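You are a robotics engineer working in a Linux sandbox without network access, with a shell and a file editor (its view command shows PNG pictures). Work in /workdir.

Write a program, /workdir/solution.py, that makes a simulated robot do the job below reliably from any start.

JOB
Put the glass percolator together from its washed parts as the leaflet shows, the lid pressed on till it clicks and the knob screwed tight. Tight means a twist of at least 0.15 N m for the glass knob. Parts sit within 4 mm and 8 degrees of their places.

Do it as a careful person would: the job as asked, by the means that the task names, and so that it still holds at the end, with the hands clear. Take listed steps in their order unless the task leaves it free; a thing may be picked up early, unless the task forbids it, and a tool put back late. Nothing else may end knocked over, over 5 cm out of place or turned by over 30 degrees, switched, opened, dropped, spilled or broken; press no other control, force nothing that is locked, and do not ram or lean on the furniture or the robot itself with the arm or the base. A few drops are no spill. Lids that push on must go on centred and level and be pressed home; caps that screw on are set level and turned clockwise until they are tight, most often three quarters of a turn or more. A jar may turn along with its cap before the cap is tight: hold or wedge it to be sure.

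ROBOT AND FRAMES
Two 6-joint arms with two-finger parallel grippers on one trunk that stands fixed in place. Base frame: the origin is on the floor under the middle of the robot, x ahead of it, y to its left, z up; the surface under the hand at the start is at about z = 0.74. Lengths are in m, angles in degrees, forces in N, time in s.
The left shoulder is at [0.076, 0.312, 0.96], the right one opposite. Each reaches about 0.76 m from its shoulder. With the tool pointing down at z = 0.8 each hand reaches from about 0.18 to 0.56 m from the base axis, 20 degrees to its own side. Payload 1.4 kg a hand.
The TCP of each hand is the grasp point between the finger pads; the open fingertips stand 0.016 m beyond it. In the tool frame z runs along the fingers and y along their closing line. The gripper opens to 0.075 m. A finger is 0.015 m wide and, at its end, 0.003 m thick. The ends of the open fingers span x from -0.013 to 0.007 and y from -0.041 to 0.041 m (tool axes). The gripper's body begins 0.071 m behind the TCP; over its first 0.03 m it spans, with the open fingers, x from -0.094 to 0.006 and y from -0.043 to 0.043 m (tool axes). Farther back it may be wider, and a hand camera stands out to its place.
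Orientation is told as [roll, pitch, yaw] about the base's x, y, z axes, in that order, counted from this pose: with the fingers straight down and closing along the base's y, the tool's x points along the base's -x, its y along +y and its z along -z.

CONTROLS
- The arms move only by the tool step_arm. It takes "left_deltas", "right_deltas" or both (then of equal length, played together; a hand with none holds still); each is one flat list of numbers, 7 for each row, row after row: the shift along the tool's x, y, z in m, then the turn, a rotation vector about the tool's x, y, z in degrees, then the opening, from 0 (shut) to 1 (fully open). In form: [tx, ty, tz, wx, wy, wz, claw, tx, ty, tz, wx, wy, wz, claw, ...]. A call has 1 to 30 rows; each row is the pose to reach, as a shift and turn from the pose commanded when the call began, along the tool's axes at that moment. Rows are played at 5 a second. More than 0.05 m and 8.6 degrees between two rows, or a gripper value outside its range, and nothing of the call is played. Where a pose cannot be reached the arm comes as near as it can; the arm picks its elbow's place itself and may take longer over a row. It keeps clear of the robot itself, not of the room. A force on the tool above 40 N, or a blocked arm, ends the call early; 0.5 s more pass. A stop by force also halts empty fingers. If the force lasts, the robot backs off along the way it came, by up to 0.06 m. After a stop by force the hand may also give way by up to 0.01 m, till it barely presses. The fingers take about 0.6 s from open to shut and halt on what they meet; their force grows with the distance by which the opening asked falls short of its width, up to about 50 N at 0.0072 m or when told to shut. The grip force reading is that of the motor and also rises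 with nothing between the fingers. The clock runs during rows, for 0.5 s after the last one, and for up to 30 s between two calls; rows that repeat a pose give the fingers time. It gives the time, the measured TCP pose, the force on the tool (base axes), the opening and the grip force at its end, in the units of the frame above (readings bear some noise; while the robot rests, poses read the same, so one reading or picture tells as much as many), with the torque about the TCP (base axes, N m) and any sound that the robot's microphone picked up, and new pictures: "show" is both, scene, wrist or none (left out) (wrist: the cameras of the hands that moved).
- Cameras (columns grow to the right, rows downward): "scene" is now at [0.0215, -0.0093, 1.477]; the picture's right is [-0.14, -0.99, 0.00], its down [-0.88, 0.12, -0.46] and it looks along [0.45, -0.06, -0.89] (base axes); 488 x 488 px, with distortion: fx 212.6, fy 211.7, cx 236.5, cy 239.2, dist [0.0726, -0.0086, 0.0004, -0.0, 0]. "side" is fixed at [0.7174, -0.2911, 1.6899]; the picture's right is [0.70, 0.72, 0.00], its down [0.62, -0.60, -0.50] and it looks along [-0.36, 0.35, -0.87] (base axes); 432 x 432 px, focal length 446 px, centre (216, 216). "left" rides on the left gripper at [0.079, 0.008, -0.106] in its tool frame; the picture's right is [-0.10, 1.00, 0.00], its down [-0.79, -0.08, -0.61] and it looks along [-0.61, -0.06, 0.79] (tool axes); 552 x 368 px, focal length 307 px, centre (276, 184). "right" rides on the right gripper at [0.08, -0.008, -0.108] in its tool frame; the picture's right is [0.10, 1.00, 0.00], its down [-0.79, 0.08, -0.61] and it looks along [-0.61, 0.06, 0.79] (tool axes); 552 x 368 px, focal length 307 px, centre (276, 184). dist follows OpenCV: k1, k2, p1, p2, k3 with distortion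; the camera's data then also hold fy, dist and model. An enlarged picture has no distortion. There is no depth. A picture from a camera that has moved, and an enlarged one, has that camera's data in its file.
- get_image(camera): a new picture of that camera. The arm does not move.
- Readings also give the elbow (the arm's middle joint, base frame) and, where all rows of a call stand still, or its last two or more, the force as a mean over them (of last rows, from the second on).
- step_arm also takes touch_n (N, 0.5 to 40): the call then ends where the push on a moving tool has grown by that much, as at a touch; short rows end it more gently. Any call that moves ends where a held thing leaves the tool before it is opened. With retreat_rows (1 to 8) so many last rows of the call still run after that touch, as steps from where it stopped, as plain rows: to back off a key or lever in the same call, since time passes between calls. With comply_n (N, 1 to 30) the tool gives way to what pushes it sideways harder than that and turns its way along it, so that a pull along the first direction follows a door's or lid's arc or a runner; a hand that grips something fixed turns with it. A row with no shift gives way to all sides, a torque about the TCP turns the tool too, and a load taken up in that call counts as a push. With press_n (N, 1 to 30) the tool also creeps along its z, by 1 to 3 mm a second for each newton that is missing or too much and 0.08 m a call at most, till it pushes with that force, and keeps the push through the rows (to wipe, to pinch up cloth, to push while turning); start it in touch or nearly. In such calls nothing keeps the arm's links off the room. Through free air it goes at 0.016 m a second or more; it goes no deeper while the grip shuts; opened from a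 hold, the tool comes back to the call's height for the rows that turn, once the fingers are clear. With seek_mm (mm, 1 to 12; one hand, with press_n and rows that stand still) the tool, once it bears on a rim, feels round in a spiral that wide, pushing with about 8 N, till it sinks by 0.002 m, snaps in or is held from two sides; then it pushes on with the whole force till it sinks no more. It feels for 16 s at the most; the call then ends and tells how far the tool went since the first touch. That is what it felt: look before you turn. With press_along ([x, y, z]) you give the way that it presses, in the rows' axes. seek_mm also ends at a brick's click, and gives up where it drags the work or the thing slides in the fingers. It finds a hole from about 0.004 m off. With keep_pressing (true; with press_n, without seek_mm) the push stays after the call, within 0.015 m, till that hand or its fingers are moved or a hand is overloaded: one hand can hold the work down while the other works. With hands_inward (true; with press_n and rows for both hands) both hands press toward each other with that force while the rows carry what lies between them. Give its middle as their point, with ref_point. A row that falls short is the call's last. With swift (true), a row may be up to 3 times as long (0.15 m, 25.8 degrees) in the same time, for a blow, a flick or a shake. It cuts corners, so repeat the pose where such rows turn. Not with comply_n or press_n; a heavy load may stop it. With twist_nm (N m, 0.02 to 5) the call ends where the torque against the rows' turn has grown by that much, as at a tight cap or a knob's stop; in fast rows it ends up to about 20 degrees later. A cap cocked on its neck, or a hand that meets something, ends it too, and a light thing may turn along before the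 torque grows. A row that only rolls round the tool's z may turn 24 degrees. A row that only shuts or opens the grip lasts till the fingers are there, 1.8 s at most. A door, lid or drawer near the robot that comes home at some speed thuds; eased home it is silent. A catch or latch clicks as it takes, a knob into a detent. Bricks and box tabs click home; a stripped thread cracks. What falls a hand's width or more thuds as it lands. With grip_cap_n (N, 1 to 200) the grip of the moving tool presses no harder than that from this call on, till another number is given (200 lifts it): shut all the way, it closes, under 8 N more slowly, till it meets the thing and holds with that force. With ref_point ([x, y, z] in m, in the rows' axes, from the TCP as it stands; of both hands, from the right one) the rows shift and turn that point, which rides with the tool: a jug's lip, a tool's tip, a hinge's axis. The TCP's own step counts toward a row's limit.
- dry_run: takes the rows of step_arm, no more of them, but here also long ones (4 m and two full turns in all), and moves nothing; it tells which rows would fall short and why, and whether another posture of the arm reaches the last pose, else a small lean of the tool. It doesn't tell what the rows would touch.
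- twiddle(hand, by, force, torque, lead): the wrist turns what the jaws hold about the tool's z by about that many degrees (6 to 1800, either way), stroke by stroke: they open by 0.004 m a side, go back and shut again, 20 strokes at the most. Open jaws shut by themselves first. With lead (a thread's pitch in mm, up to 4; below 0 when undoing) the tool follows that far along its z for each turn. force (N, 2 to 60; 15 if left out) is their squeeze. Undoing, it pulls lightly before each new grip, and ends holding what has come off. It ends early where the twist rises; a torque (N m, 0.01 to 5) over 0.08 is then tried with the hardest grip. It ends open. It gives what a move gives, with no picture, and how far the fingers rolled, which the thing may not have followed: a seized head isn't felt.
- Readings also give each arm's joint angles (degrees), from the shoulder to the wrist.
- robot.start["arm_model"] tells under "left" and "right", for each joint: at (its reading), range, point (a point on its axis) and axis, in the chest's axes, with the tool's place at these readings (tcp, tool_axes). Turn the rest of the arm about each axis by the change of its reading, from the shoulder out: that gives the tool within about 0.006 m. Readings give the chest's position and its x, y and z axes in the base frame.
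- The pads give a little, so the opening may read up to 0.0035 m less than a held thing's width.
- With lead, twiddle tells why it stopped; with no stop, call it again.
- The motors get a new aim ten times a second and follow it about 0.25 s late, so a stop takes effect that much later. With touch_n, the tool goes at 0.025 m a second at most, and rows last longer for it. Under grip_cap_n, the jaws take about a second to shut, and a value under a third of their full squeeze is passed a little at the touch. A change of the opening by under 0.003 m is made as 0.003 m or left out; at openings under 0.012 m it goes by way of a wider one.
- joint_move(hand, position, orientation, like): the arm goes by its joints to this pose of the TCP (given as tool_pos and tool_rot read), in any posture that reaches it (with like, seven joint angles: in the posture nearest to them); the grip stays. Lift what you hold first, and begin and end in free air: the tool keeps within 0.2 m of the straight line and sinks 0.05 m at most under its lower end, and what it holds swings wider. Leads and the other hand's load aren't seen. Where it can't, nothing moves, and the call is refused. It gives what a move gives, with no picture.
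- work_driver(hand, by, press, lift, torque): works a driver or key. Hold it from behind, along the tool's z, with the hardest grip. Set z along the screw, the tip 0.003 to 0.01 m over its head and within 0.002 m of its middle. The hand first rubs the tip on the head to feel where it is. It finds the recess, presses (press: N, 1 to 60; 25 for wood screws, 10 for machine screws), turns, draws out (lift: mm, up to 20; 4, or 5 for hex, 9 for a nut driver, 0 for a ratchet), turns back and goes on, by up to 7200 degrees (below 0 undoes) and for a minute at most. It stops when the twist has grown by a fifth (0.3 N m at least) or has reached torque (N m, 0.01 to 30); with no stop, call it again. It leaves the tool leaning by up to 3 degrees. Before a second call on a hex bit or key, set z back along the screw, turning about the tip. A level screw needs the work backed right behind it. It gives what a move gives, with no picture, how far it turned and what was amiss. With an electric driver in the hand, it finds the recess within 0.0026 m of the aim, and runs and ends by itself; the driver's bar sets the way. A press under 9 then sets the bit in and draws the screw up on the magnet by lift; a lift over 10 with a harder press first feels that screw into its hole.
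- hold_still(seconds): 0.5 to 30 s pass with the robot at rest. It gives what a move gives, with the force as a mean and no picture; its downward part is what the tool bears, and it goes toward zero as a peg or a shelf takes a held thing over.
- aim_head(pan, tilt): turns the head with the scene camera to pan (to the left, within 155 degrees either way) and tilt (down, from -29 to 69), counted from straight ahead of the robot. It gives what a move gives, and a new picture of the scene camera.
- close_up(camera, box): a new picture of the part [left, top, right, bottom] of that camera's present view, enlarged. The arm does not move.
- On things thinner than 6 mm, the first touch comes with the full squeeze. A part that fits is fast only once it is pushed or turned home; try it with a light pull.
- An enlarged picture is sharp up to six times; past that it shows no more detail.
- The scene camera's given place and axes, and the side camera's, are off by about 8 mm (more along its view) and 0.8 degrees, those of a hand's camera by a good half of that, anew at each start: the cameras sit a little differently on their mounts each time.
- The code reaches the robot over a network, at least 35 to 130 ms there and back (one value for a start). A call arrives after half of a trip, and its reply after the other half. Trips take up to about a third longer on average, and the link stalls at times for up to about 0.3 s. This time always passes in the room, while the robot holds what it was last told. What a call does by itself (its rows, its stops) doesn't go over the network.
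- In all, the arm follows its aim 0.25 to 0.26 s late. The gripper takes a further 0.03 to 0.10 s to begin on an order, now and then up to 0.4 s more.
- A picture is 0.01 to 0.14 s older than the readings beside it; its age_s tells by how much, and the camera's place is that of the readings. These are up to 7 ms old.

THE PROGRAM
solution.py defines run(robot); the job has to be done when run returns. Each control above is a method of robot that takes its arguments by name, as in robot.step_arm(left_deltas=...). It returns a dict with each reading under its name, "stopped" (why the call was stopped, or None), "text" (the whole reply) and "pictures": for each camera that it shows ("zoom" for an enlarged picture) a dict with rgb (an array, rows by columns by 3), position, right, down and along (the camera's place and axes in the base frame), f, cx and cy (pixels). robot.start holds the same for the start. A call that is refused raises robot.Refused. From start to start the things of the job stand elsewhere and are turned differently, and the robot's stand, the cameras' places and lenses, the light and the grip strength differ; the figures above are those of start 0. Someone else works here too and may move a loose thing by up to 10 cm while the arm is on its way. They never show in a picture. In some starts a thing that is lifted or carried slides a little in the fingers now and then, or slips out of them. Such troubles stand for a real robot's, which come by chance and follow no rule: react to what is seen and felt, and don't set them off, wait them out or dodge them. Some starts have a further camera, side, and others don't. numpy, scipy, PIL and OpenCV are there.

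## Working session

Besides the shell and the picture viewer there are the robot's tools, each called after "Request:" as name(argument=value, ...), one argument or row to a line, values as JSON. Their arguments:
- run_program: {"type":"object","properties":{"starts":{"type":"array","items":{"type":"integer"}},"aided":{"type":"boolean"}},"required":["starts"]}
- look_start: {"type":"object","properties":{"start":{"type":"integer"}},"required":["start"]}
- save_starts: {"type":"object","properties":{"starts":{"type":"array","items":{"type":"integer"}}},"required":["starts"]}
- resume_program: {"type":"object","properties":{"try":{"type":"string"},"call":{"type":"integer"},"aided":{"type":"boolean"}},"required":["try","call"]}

Start 0 reads:
clock: 0.0
left_tool_pos: [0.2532, 0.4773, 1.0065]
left_tool_rot: [0.1, 0.5, 0.8]
left_contact_force: [-0.3, -0.8, -0.8]
left_torque: [-0.03, -0.02, 0.04]
left_finger_gap: 0.075
left_finger_force: 0.0
left_joint angles: [-36.7, 5.8, 0.0, 92.5, 82.0, 90.3, -35.9]
left_elbow: [0.0971, 0.328, 1.2231]
right_tool_pos: [0.3042, -0.1381, 1.0096]
right_tool_rot: [0.0, -0.6, 1.0]
right_contact_force: [-0.6, -0.2, -0.4]
right_torque: [0.02, -0.01, 0.0]
right_finger_gap: 0.075
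right_finger_force: 0.0
right_joint angles: [29.5, 12.8, 0.0, 83.4, 83.2, 90.2, 28.6]
right_elbow: [0.1291, -0.2612, 1.217]
chest position: [-0.0, 0.0002, 0.96]
chest axes: [[1.0, 0.0004, 0.0], [-0.0004, 1.0, 0.0], [0.0, 0.0, 1.0]]
head pan, tilt: [-7.8, 62.8]
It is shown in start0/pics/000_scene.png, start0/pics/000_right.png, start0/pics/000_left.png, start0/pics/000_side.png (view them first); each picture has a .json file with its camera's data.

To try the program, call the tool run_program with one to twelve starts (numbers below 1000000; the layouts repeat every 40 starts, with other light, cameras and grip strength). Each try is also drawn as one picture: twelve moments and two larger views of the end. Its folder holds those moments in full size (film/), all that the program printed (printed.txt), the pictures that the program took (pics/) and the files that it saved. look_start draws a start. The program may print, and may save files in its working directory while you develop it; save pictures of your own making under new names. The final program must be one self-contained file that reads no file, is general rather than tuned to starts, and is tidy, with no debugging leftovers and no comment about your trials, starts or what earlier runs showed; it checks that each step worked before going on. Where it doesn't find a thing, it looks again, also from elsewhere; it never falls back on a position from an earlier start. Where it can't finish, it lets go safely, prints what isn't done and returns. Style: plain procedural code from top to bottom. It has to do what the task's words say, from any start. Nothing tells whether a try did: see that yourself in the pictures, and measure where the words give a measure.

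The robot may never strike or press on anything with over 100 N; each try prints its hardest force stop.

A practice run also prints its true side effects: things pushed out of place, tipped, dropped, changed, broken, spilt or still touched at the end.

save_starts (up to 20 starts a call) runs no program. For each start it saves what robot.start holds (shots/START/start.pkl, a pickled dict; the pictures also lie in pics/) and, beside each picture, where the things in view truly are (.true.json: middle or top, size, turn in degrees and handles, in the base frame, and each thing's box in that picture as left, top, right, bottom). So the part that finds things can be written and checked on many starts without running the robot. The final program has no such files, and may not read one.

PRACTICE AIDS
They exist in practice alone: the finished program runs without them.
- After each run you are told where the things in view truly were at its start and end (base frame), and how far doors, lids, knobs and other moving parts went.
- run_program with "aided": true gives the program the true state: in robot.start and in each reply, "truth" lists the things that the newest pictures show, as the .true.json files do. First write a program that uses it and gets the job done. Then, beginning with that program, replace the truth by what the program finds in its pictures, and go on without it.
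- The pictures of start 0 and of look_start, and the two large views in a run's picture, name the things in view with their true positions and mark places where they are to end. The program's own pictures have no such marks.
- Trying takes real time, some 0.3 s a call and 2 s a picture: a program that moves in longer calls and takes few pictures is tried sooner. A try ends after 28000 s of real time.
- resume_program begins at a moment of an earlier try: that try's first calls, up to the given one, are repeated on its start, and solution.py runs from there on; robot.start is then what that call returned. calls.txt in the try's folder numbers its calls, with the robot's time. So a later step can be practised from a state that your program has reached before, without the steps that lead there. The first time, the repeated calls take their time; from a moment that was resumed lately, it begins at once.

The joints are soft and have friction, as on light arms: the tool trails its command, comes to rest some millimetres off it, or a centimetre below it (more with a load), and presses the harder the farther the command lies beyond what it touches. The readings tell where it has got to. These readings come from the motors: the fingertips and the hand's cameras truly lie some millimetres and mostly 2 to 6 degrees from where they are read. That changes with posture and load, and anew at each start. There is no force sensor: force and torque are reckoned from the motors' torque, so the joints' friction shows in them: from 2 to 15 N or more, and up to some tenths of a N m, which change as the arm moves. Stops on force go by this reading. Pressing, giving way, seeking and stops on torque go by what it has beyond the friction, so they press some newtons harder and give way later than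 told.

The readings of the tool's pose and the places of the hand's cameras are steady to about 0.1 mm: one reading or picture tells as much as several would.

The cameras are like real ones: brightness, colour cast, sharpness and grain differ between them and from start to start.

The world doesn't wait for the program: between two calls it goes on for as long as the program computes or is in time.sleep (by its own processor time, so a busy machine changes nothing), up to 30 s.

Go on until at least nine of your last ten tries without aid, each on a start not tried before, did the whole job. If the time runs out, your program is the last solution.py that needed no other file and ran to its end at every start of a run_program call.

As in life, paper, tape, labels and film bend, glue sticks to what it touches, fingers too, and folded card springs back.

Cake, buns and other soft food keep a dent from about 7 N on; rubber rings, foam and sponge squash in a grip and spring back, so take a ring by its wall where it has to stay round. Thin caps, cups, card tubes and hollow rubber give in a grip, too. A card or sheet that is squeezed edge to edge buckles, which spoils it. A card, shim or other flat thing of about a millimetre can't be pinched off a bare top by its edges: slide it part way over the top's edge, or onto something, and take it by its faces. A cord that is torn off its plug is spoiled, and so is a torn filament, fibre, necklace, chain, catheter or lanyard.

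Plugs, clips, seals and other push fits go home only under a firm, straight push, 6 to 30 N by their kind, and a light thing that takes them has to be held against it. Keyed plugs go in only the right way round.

```bash
cd /workdir; ls -laR . | head -50; nproc; free -g; python3 -c "import cv2, numpy, scipy; print(cv2.__version__, numpy.__version__, scipy.__version__)"; for f in start0/pics/*.json; do echo $f; cat $f; echo; done
```

```text
.:
total 16
drwxr-xr-x  4 agent agent 4096 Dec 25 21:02 .
drwxr-xr-x 22 root  root  4096 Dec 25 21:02 ..
drwxr-xr-x  2 agent agent 4096 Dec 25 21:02 pics
drwxr-xr-x  3 agent agent 4096 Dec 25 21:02 start0

./pics:
total 8
drwxr-xr-x 2 agent agent 4096 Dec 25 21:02 .
drwxr-xr-x 4 agent agent 4096 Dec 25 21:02 ..

./start0:
total 12
drwxr-xr-x 3 agent agent 4096 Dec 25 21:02 .
drwxr-xr-x 4 agent agent 4096 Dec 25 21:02 ..
drwxr-xr-x 2 agent agent 4096 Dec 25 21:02 pics

./start0/pics:
total 1144
drwxr-xr-x 2 agent agent   4096 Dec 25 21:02 .
drwxr-xr-x 3 agent agent   4096 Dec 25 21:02 ..
-rw-r--r-- 1 agent agent    200 Jan  1  1970 000_left.json
-rw-r--r-- 1 agent agent 319656 Jan  1  1970 000_left.png
-rw-r--r-- 1 agent agent    199 Jan  1  1970 000_right.json
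-rw-r--r-- 1 agent agent 244329 Jan  1  1970 000_right.png
-rw-r--r-- 1 agent agent    274 Jan  1  1970 000_scene.json
-rw-r--r-- 1 agent agent 315265 Jan  1  1970 000_scene.png
-rw-r--r-- 1 agent agent    197 Jan  1  1970 000_side.json
-rw-r--r-- 1 agent agent 259234 Jan  1  1970 000_side.png
2
               total        used        free      shared  buff/cache   available
Mem:               3           0           3           0           0           3
Swap:              0           0           0
4.12.0 2.3.5 1.16.1
start0/pics/000_left.json
{"position": [0.1747, 0.4829, 1.1135], "right": [0.0829, 0.9965, -0.0002], "down": [0.7931, -0.0658, 0.6055], "along": [0.6034, -0.0503, -0.7959], "f": 306.8, "cx": 276.0, "cy": 184.0, "age_s": 0.103}
start0/pics/000_right.json
{"position": [0.2238, -0.1477, 1.116], "right": [-0.1149, 0.9934, -0.0009], "down": [0.7796, 0.0907, 0.6197], "along": [0.6156, 0.0705, -0.7848], "f": 306.8, "cx": 276.0, "cy": 184.0, "age_s": 0.106}
start0/pics/000_scene.json
{"position": [0.0215, -0.0093, 1.477], "right": [-0.1353, -0.9908, 0.0], "down": [-0.8815, 0.1204, -0.4566], "along": [0.4524, -0.0618, -0.8897], "f": 212.6, "cx": 236.5, "cy": 239.2, "fy": 211.7, "dist": [0.0726, -0.0086, 0.0004, -0.0, 0], "model": "radial", "age_s": 0.09}
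start0/pics/000_side.json
{"position": [0.7174, -0.2911, 1.6899], "right": [0.6969, 0.7172, 0.0], "down": [0.6216, -0.604, -0.4987], "along": [-0.3577, 0.3476, -0.8668], "f": 445.8, "cx": 216.0, "cy": 216.0, "age_s": 0.101}
```

View /workdir/start0/pics/000_scene.png

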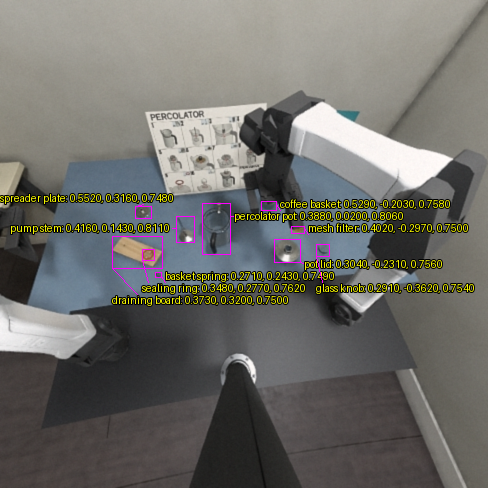

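View /workdir/start0/pics/000_right.png

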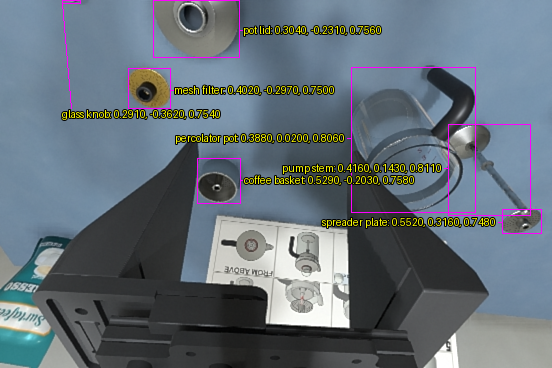

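View /workdir/start0/pics/000_left.png

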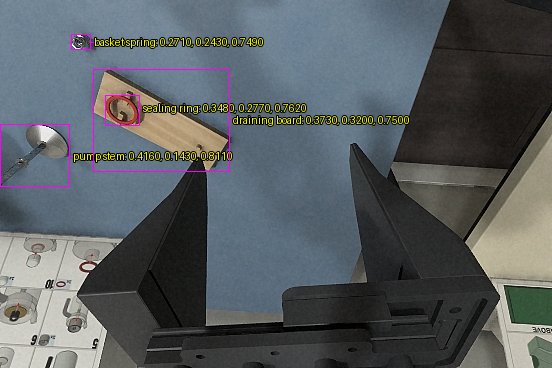

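View /workdir/start0/pics/000_side.png

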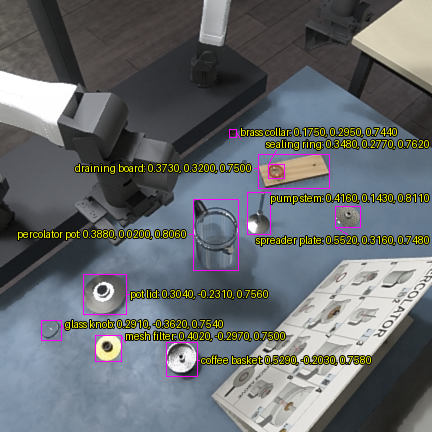

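Request:
save_starts(
  starts=[0,1,2,3,4,5,6,7,8,9,10,11,12,13,14,15,16,17,18,19],
)

```text
shots/0: start.pkl, pics/000_scene.true.json, pics/000_right.true.json, pics/000_left.true.json, pics/000_side.true.json
shots/1: start.pkl, pics/000_scene.true.json, pics/000_right.true.json, pics/000_left.true.json, pics/000_side.true.json
shots/2: start.pkl, pics/000_scene.true.json, pics/000_right.true.json, pics/000_left.true.json, pics/000_side.true.json
shots/3: start.pkl, pics/000_scene.true.json, pics/000_right.true.json, pics/000_left.true.json, pics/000_side.true.json
shots/4: start.pkl, pics/000_scene.true.json, pics/000_right.true.json, pics/000_left.true.json, pics/000_side.true.json
shots/5: start.pkl, pics/000_scene.true.json, pics/000_right.true.json, pics/000_left.true.json, pics/000_side.true.json
shots/6: start.pkl, pics/000_scene.true.json, pics/000_right.true.json, pics/000_left.true.json, pics/000_side.true.json
shots/7: start.pkl, pics/000_scene.true.json, pics/000_right.true.json, pics/000_left.true.json, pics/000_side.true.json
shots/8: start.pkl, pics/000_scene.true.json, pics/000_right.true.json, pics/000_left.true.json, pics/000_side.true.json
shots/9: start.pkl, pics/000_scene.true.json, pics/000_right.true.json, pics/000_left.true.json, pics/000_side.true.json
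shots/10: start.pkl, pics/000_scene.true.json, pics/000_right.true.json, pics/000_left.true.json, pics/000_side.true.json
shots/11: start.pkl, pics/000_scene.true.json, pics/000_right.true.json, pics/000_left.true.json, pics/000_side.true.json
shots/12: start.pkl, pics/000_scene.true.json, pics/000_right.true.json, pics/000_left.true.json, pics/000_side.true.json
shots/13: start.pkl, pics/000_scene.true.json, pics/000_right.true.json, pics/000_left.true.json, pics/000_side.true.json
shots/14: start.pkl, pics/000_scene.true.json, pics/000_right.true.json, pics/000_left.true.json, pics/000_side.true.json
shots/15: start.pkl, pics/000_scene.true.json, pics/000_right.true.json, pics/000_left.true.json, pics/000_side.true.json
shots/16: start.pkl, pics/000_scene.true.json, pics/000_right.true.json, pics/000_left.true.json, pics/000_side.true.json
shots/17: start.pkl, pics/000_scene.true.json, pics/000_right.true.json, pics/000_left.true.json, pics/000_side.true.json
shots/18: start.pkl, pics/000_scene.true.json, pics/000_right.true.json, pics/000_left.true.json, pics/000_side.true.json
shots/19: start.pkl, pics/000_scene.true.json, pics/000_right.true.json, pics/000_left.true.json, pics/000_side.true.json
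```

```bash
cd /workdir; cat > solution.py <<'EOF'
import numpy as np, pickle
from PIL import Image
def run(robot):
    s = robot.start
    print({k:v for k,v in s.items() if k not in ('pictures',)})
    r = robot.close_up(camera='scene', box=[140,95,290,200])
    print(r['text'])
    Image.fromarray(r['pictures']['zoom']['rgb']).save('z0.png')
    r = robot.aim_head(pan=5, tilt=40)
    print(r['text'])
    Image.fromarray(r['pictures']['scene']['rgb']).save('z1.png')
    r = robot.close_up(camera='side', box=[210,250,432,432])
    Image.fromarray(r['pictures']['zoom']['rgb']).save('z2.png')
    print(r.keys())
EOF
```

```text
(no output)
```

Request:
run_program(
  starts=[0],
  aided=true,
)

```text
start 0: the program ran to its end; ended at 2 s after 3 calls; force stops 0; side effects: none; picture: runs/002_start0/film.png
truly, at the start (base frame, m): percolator pot middle [0.388, 0.02, 0.806], turned 166.0 degrees; pump stem middle [0.416, 0.143, 0.811], turned 78.0 degrees; basket spring middle [0.271, 0.243, 0.749], turned -130.0 degrees; brass collar middle [0.175, 0.295, 0.744], turned 72.0 degrees; coffee basket middle [0.529, -0.203, 0.758], turned -54.0 degrees; mesh filter middle [0.402, -0.297, 0.75], turned -68.0 degrees; spreader plate middle [0.552, 0.316, 0.748], turned 95.0 degrees; sealing ring middle [0.348, 0.277, 0.762], turned -120.0 degrees; pot lid middle [0.304, -0.231, 0.756], turned -94.0 degrees; glass knob middle [0.291, -0.362, 0.754], turned 110.0 degrees; draining board middle [0.373, 0.32, 0.75], turned -120.0 degrees
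truly, at the end (base frame, m): percolator pot middle [0.388, 0.02, 0.806], turned 166.0 degrees; pump stem middle [0.416, 0.143, 0.811], turned 78.0 degrees; basket spring middle [0.271, 0.243, 0.749], turned -130.0 degrees; brass collar middle [0.175, 0.295, 0.744], turned 72.0 degrees; coffee basket middle [0.529, -0.203, 0.758], turned -54.0 degrees; mesh filter middle [0.402, -0.297, 0.75], turned -68.0 degrees; spreader plate middle [0.552, 0.316, 0.748], turned 95.0 degrees; sealing ring middle [0.348, 0.277, 0.762], turned -120.0 degrees; pot lid middle [0.304, -0.231, 0.756], turned -94.0 degrees; glass knob middle [0.291, -0.362, 0.754], turned 110.0 degrees; draining board middle [0.373, 0.32, 0.75], turned -120.0 degrees
p_z': [0.74, 0.768]}, {'name': 'draining board', 'centre': [0.373, 0.32, 0.75], 'size': [0.17, 0.064, 0.021], 'yaw': -120.0, 'tilt': 0, 'foot_top_z': [0.74, 0.761]}], 'arm_model': {'left': {'at': [-36.67, 5.82, 0.0, 92.52, 82.0, 90.33, -35.87], 'range': [[-148.0, 173.0], [-88.0, 118.0], [0.0, 0.0], [2.0, 175.0], [-88.0, 88.0], [2.0, 178.0], [-118.0, 118.0]], 'point': [[0.06, 0.3, -0.0409], [0.0761, 0.3119, 0.0], [0.0761, 0.3119, 0.0], [0.0975, 0.3279, 0.2626], [0.299, 0.4779, 0.2865], [0.3303, 0.5012, 0.2122], [0.2983, 0.4777, 0.1772]], 'axis': [[0.0, 0.0, -1.0], [-0.5972, 0.8021, 0.0], [0.0, 0.0, 0.0], [-0.5972, 0.8021, 0.0], [-0.5972, 0.8021, 0.0], [0.8021, 0.5972, -0.0059], [0.0081, -0.0011, 1.0]], 'slides': [False, False, False, False, False, False, False], 'tcp': [0.2532, 0.4772, 0.0465], 'tool_axes': [[-0.9999, -0.014, 0.0081], [-0.014, 0.9999, 0.0012], [-0.0081, 0.0011, -1.0]]}, 'right': {'at': [29.53, 12.84, 0.0, 83.43, 83.21, 90.25, 28.56], 'range': [[-148.0, 173.0], [-88.0, 118.0], [0.0, 0.0], [2.0, 175.0], [-88.0, 88.0], [2.0, 178.0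], [-118.0, 118.0]], 'point': [[0.06, -0.3, -0.0409], [0.0774, -0.2901, 0.0], [0.0774, -0.2901, 0.0], [0.1284, -0.2612, 0.2574], [0.346, -0.138, 0.2903], [0.381, -0.1182, 0.2167], [0.347, -0.1376, 0.181]], 'axis': [[0.0, 0.0, 1.0], [-0.4928, 0.8701, 0.0], [0.0, 0.0, 0.0], [-0.4928, 0.8701, 0.0], [-0.4928, 0.8701, 0.0], [-0.8701, -0.4928, -0.0092], [0.0101, 0.0008, -0.9999]], 'slides': [False, False, False, False, False, False, False], 'tcp': [0.3043, -0.1383, 0.0496], 'tool_axes': [[-0.9998, -0.0168, -0.0101], [-0.0168, 0.9999, 0.0006], [0.0101, 0.0008, -0.9999]]}}}
3.30 times; it has an f, cx and cy of its own
clock: 1.6
left_tool_pos: [0.2533, 0.4773, 1.0065]
left_tool_rot: [0.1, 0.5, 0.8]
left_contact_force: [-0.3, 0.7, -0.5]
left_torque: [0.01, -0.04, 0.03]
left_finger_gap: 0.075
left_finger_force: 0.1
left_joint angles: [-36.7, 5.8, 0.0, 92.5, 82.0, 90.3, -35.9]
left_elbow: [0.0981, 0.3281, 1.223]
right_tool_pos: [0.3041, -0.1381, 1.0096]
right_tool_rot: [0.0, -0.6, 1.0]
right_contact_force: [-0.4, -0.3, 0.3]
right_torque: [0.0, 0.03, -0.02]
right_finger_gap: 0.075
right_finger_force: 0.1
right_joint angles: [29.5, 12.8, 0.0, 83.4, 83.2, 90.2, 28.6]
right_elbow: [0.128, -0.2611, 1.2169]
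chest position: [-0.0, 0.0002, 0.96]
chest axes: [[1.0, 0.0, 0.0], [0.0, 1.0, 0.0], [0.0, 0.0, 1.0]]
head pan, tilt: [5.0, 40.1]
dict_keys(['stopped', 'text', '1.95 times; it has an f, cx and cy of its own', 'truth', 'pictures'])
```

```bash
cd /workdir; ls -R runs | head -40; cat runs/002_start0/printed.txt | head -c 6000; cat runs/002_start0/calls.txt
```

```text
runs:
002_start0

runs/002_start0:
calls.txt
film
film.png
pics
printed.txt
solution.py
z0.png
z1.png
z2.png

runs/002_start0/film:
00_0s.png
01_0s.png
02_0s.png
03_2s.png
04_2s.png
05_2s.png
06_2s.png
07_2s.png
08_2s.png
09_2s.png
10_2s.png
11_2s.png

runs/002_start0/pics:
000_left.json
000_left.png
000_right.json
000_right.png
000_scene.json
000_scene.png
000_side.json
000_side.png
001_zoom.json
001_zoom.png
002_scene.json
{'stopped': None, 'text': 'clock: 0.0\nleft_tool_pos: [0.2532, 0.4773, 1.0065]\nleft_tool_rot: [0.1, 0.5, 0.8]\nleft_contact_force: [-0.3, -0.8, -0.8]\nleft_torque: [-0.03, -0.02, 0.04]\nleft_finger_gap: 0.075\nleft_finger_force: 0.0\nleft_joint angles: [-36.7, 5.8, 0.0, 92.5, 82.0, 90.3, -35.9]\nleft_elbow: [0.0971, 0.328, 1.2231]\nright_tool_pos: [0.3042, -0.1381, 1.0096]\nright_tool_rot: [0.0, -0.6, 1.0]\nright_contact_force: [-0.6, -0.2, -0.4]\nright_torque: [0.02, -0.01, 0.0]\nright_finger_gap: 0.075\nright_finger_force: 0.0\nright_joint angles: [29.5, 12.8, 0.0, 83.4, 83.2, 90.2, 28.6]\nright_elbow: [0.1291, -0.2612, 1.217]\nchest position: [-0.0, 0.0002, 0.96]\nchest axes: [[1.0, 0.0004, 0.0], [-0.0004, 1.0, 0.0], [0.0, 0.0, 1.0]]\nhead pan, tilt: [-7.8, 62.8]', 'clock': 0.0, 'left_tool_pos': [0.2532, 0.4773, 1.0065], 'left_tool_rot': [0.1, 0.5, 0.8], 'left_contact_force': [-0.3, -0.8, -0.8], 'left_torque': [-0.03, -0.02, 0.04], 'left_finger_gap': 0.075, 'left_finger_force': 0.0,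 'left_joint angles': [-36.7, 5.8, 0.0, 92.5, 82.0, 90.3, -35.9], 'left_elbow': [0.0971, 0.328, 1.2231], 'right_tool_pos': [0.3042, -0.1381, 1.0096], 'right_tool_rot': [0.0, -0.6, 1.0], 'right_contact_force': [-0.6, -0.2, -0.4], 'right_torque': [0.02, -0.01, 0.0], 'right_finger_gap': 0.075, 'right_finger_force': 0.0, 'right_joint angles': [29.5, 12.8, 0.0, 83.4, 83.2, 90.2, 28.6], 'right_elbow': [0.1291, -0.2612, 1.217], 'chest position': [-0.0, 0.0002, 0.96], 'chest axes': [[1.0, 0.0004, 0.0], [-0.0004, 1.0, 0.0], [0.0, 0.0, 1.0]], 'head pan, tilt': [-7.8, 62.8], 'truth': [{'name': 'percolator pot', 'centre': [0.388, 0.02, 0.806], 'size': [0.165, 0.09, 0.133], 'yaw': 166.0, 'tilt': 0, 'foot_top_z': [0.74, 0.873]}, {'name': 'pump stem', 'centre': [0.416, 0.143, 0.811], 'size': [0.056, 0.056, 0.142], 'yaw': 78.0, 'tilt': 0, 'foot_top_z': [0.74, 0.882]}, {'name': 'basket spring', 'centre': [0.271, 0.243, 0.749], 'size': [0.014, 0.013, 0.018], 'yaw': -130.0, 'tilt': 0, 'foot_top_z': [0.74, 0.758]}, {'name': 'brass collar', 'centre': [0.175, 0.295, 0.744], 'size': [0.02, 0.019, 0.009], 'yaw': 72.0, 'tilt': 0, 'foot_top_z': [0.74, 0.749]}, {'name': 'coffee basket', 'centre': [0.529, -0.203, 0.758], 'size': [0.06, 0.06, 0.036], 'yaw': -54.0, 'tilt': 0, 'foot_top_z': [0.74, 0.776]}, {'name': 'mesh filter', 'centre': [0.402, -0.297, 0.75], 'size': [0.053, 0.053, 0.02], 'yaw': -68.0, 'tilt': 0, 'foot_top_z': [0.74, 0.76]}, {'name': 'spreader plate', 'centre': [0.552, 0.316, 0.748], 'size': [0.06, 0.06, 0.015], 'yaw': 95.0, 'tilt': 0, 'foot_top_z': [0.74, 0.755]}, {'name': 'sealing ring', 'centre': [0.348, 0.277, 0.762], 'size': [0.04, 0.04, 0.004], 'yaw': -120.0, 'tilt': 0, 'foot_top_z': [0.76, 0.763]}, {'name': 'pot lid', 'centre': [0.304, -0.231, 0.756], 'size': [0.092, 0.092,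 0.032], 'yaw': -94.0, 'tilt': 0, 'foot_top_z': [0.74, 0.772]}, {'name': 'glass knob', 'centre': [0.291, -0.362, 0.754], 'size': [0.038, 0.038, 0.028], 'yaw': 110.0, 'tilt': 0, 'foot_top_z': [0.74, 0.768]}, {'name': 'draining board', 'centre': [0.373, 0.32, 0.75], 'size': [0.17, 0.064, 0.021], 'yaw': -120.0, 'tilt': 0, 'foot_top_z': [0.74, 0.761]}], 'arm_model': {'left': {'at': [-36.67, 5.82, 0.0, 92.52, 82.0, 90.33, -35.87], 'range': [[-148.0, 173.0], [-88.0, 118.0], [0.0, 0.0], [2.0, 175.0], [-88.0, 88.0], [2.0, 178.0], [-118.0, 118.0]], 'point': [[0.06, 0.3, -0.0409], [0.0761, 0.3119, 0.0], [0.0761, 0.3119, 0.0], [0.0975, 0.3279, 0.2626], [0.299, 0.4779, 0.2865], [0.3303, 0.5012, 0.2122], [0.2983, 0.4777, 0.1772]], 'axis': [[0.0, 0.0, -1.0], [-0.5972, 0.8021, 0.0], [0.0, 0.0, 0.0], [-0.5972, 0.8021, 0.0], [-0.5972, 0.8021, 0.0], [0.8021, 0.5972, -0.0059], [0.0081, -0.0011, 1.0]], 'slides': [False, False, False, False, False, False, False], 'tcp': [0.2532, 0.4772, 0.0465], 'tool_axes': [[-0.9999, -0.014, 0.0081], [-0.014, 0.9999, 0.0012], [-0.0081, 0.0011, -1.0]]}, 'right': {'at': [29.53, 12.84, 0.0, 83.43, 83.21, 90.25, 28.56], 'range': [[-148.0, 173.0], [-88.0, 118.0], [0.0, 0.0], [2.0, 175.0], [-88.0, 88.0], [2.0, 178.0], [-118.0, 118.0]], 'point': [[0.06, -0.3, -0.0409], [0.0774, -0.2901, 0.0], [0.0774, -0.2901, 0.0], [0.1284, -0.2612, 0.2574], [0.346, -0.138, 0.2903], [0.381, -0.1182, 0.2167], [0.347, -0.1376, 0.181]], 'axis': [[0.0, 0.0, 1.0], [-0.4928, 0.8701, 0.0], [0.0, 0.0, 0.0], [-0.4928, 0.8701, 0.0], [-0.4928, 0.8701, 0.0], [-0.8701, -0.4928, -0.0092], [0.0101, 0.0008, -0.9999]], 'slides': [False, False, False, False, False, False, False], 'tcp': [0.3043, -0.1383, 0.0496], 'tool_axes': [[-0.9998, -0.0168, -0.0101], [-0.0168, 0.9999, 0.0006], [0.0101, 0.0008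, -0.9999]]}}}
3.30 times; it has an f, cx and cy of its own
clock: 1.6
left_tool_pos: [0.2533, 0.4773, 1.0065]
left_tool_rot: [0.1, 0.5, 0.8]
left_contact_force: [-0.3, 0.7, -0.5]
left_torque: [0.01, -0.04, 0.03]
left_finger_gap: 0.075
left_finger_force: 0.1
left_joint angles: [-36.7, 5.8, 0.0, 92.5, 82.0, 90.3, -35.9]
left_elbow: [0.0981, 0.3281, 1.223]
right_tool_pos: [0.3041, -0.1381, 1.0096]
right_tool_rot: [0.0, -0.6, 1.0]
right_contact_force: [-0.4, -0.3, 0.3]
right_torque: [0.0, 0.03, -0.02]
right_finger_gap: 0.075
right_finger_force: 0.1
right_joint angles: [29.5, 12.8, 0.0, 83.4, 83.2, 90.2, 28.6]
right_elbow: [0.128, -0.2611, 1.2169]
chest position: [-0.0, 0.0002, 0.96]
chest axes: [[1.0, 0.0, 0.0], [0.0, 1.0, 0.0], [0.0, 0.0, 1.0]]
head pan, tilt: [5.0, 40.1]
dict_keys(['stopped', 'text', '1.95 times; it has an f, cx and cy of its own', 'truth', 'pictures'])
1 0.1 s close_up
2 1.6 s aim_head
3 1.8 s close_up
```

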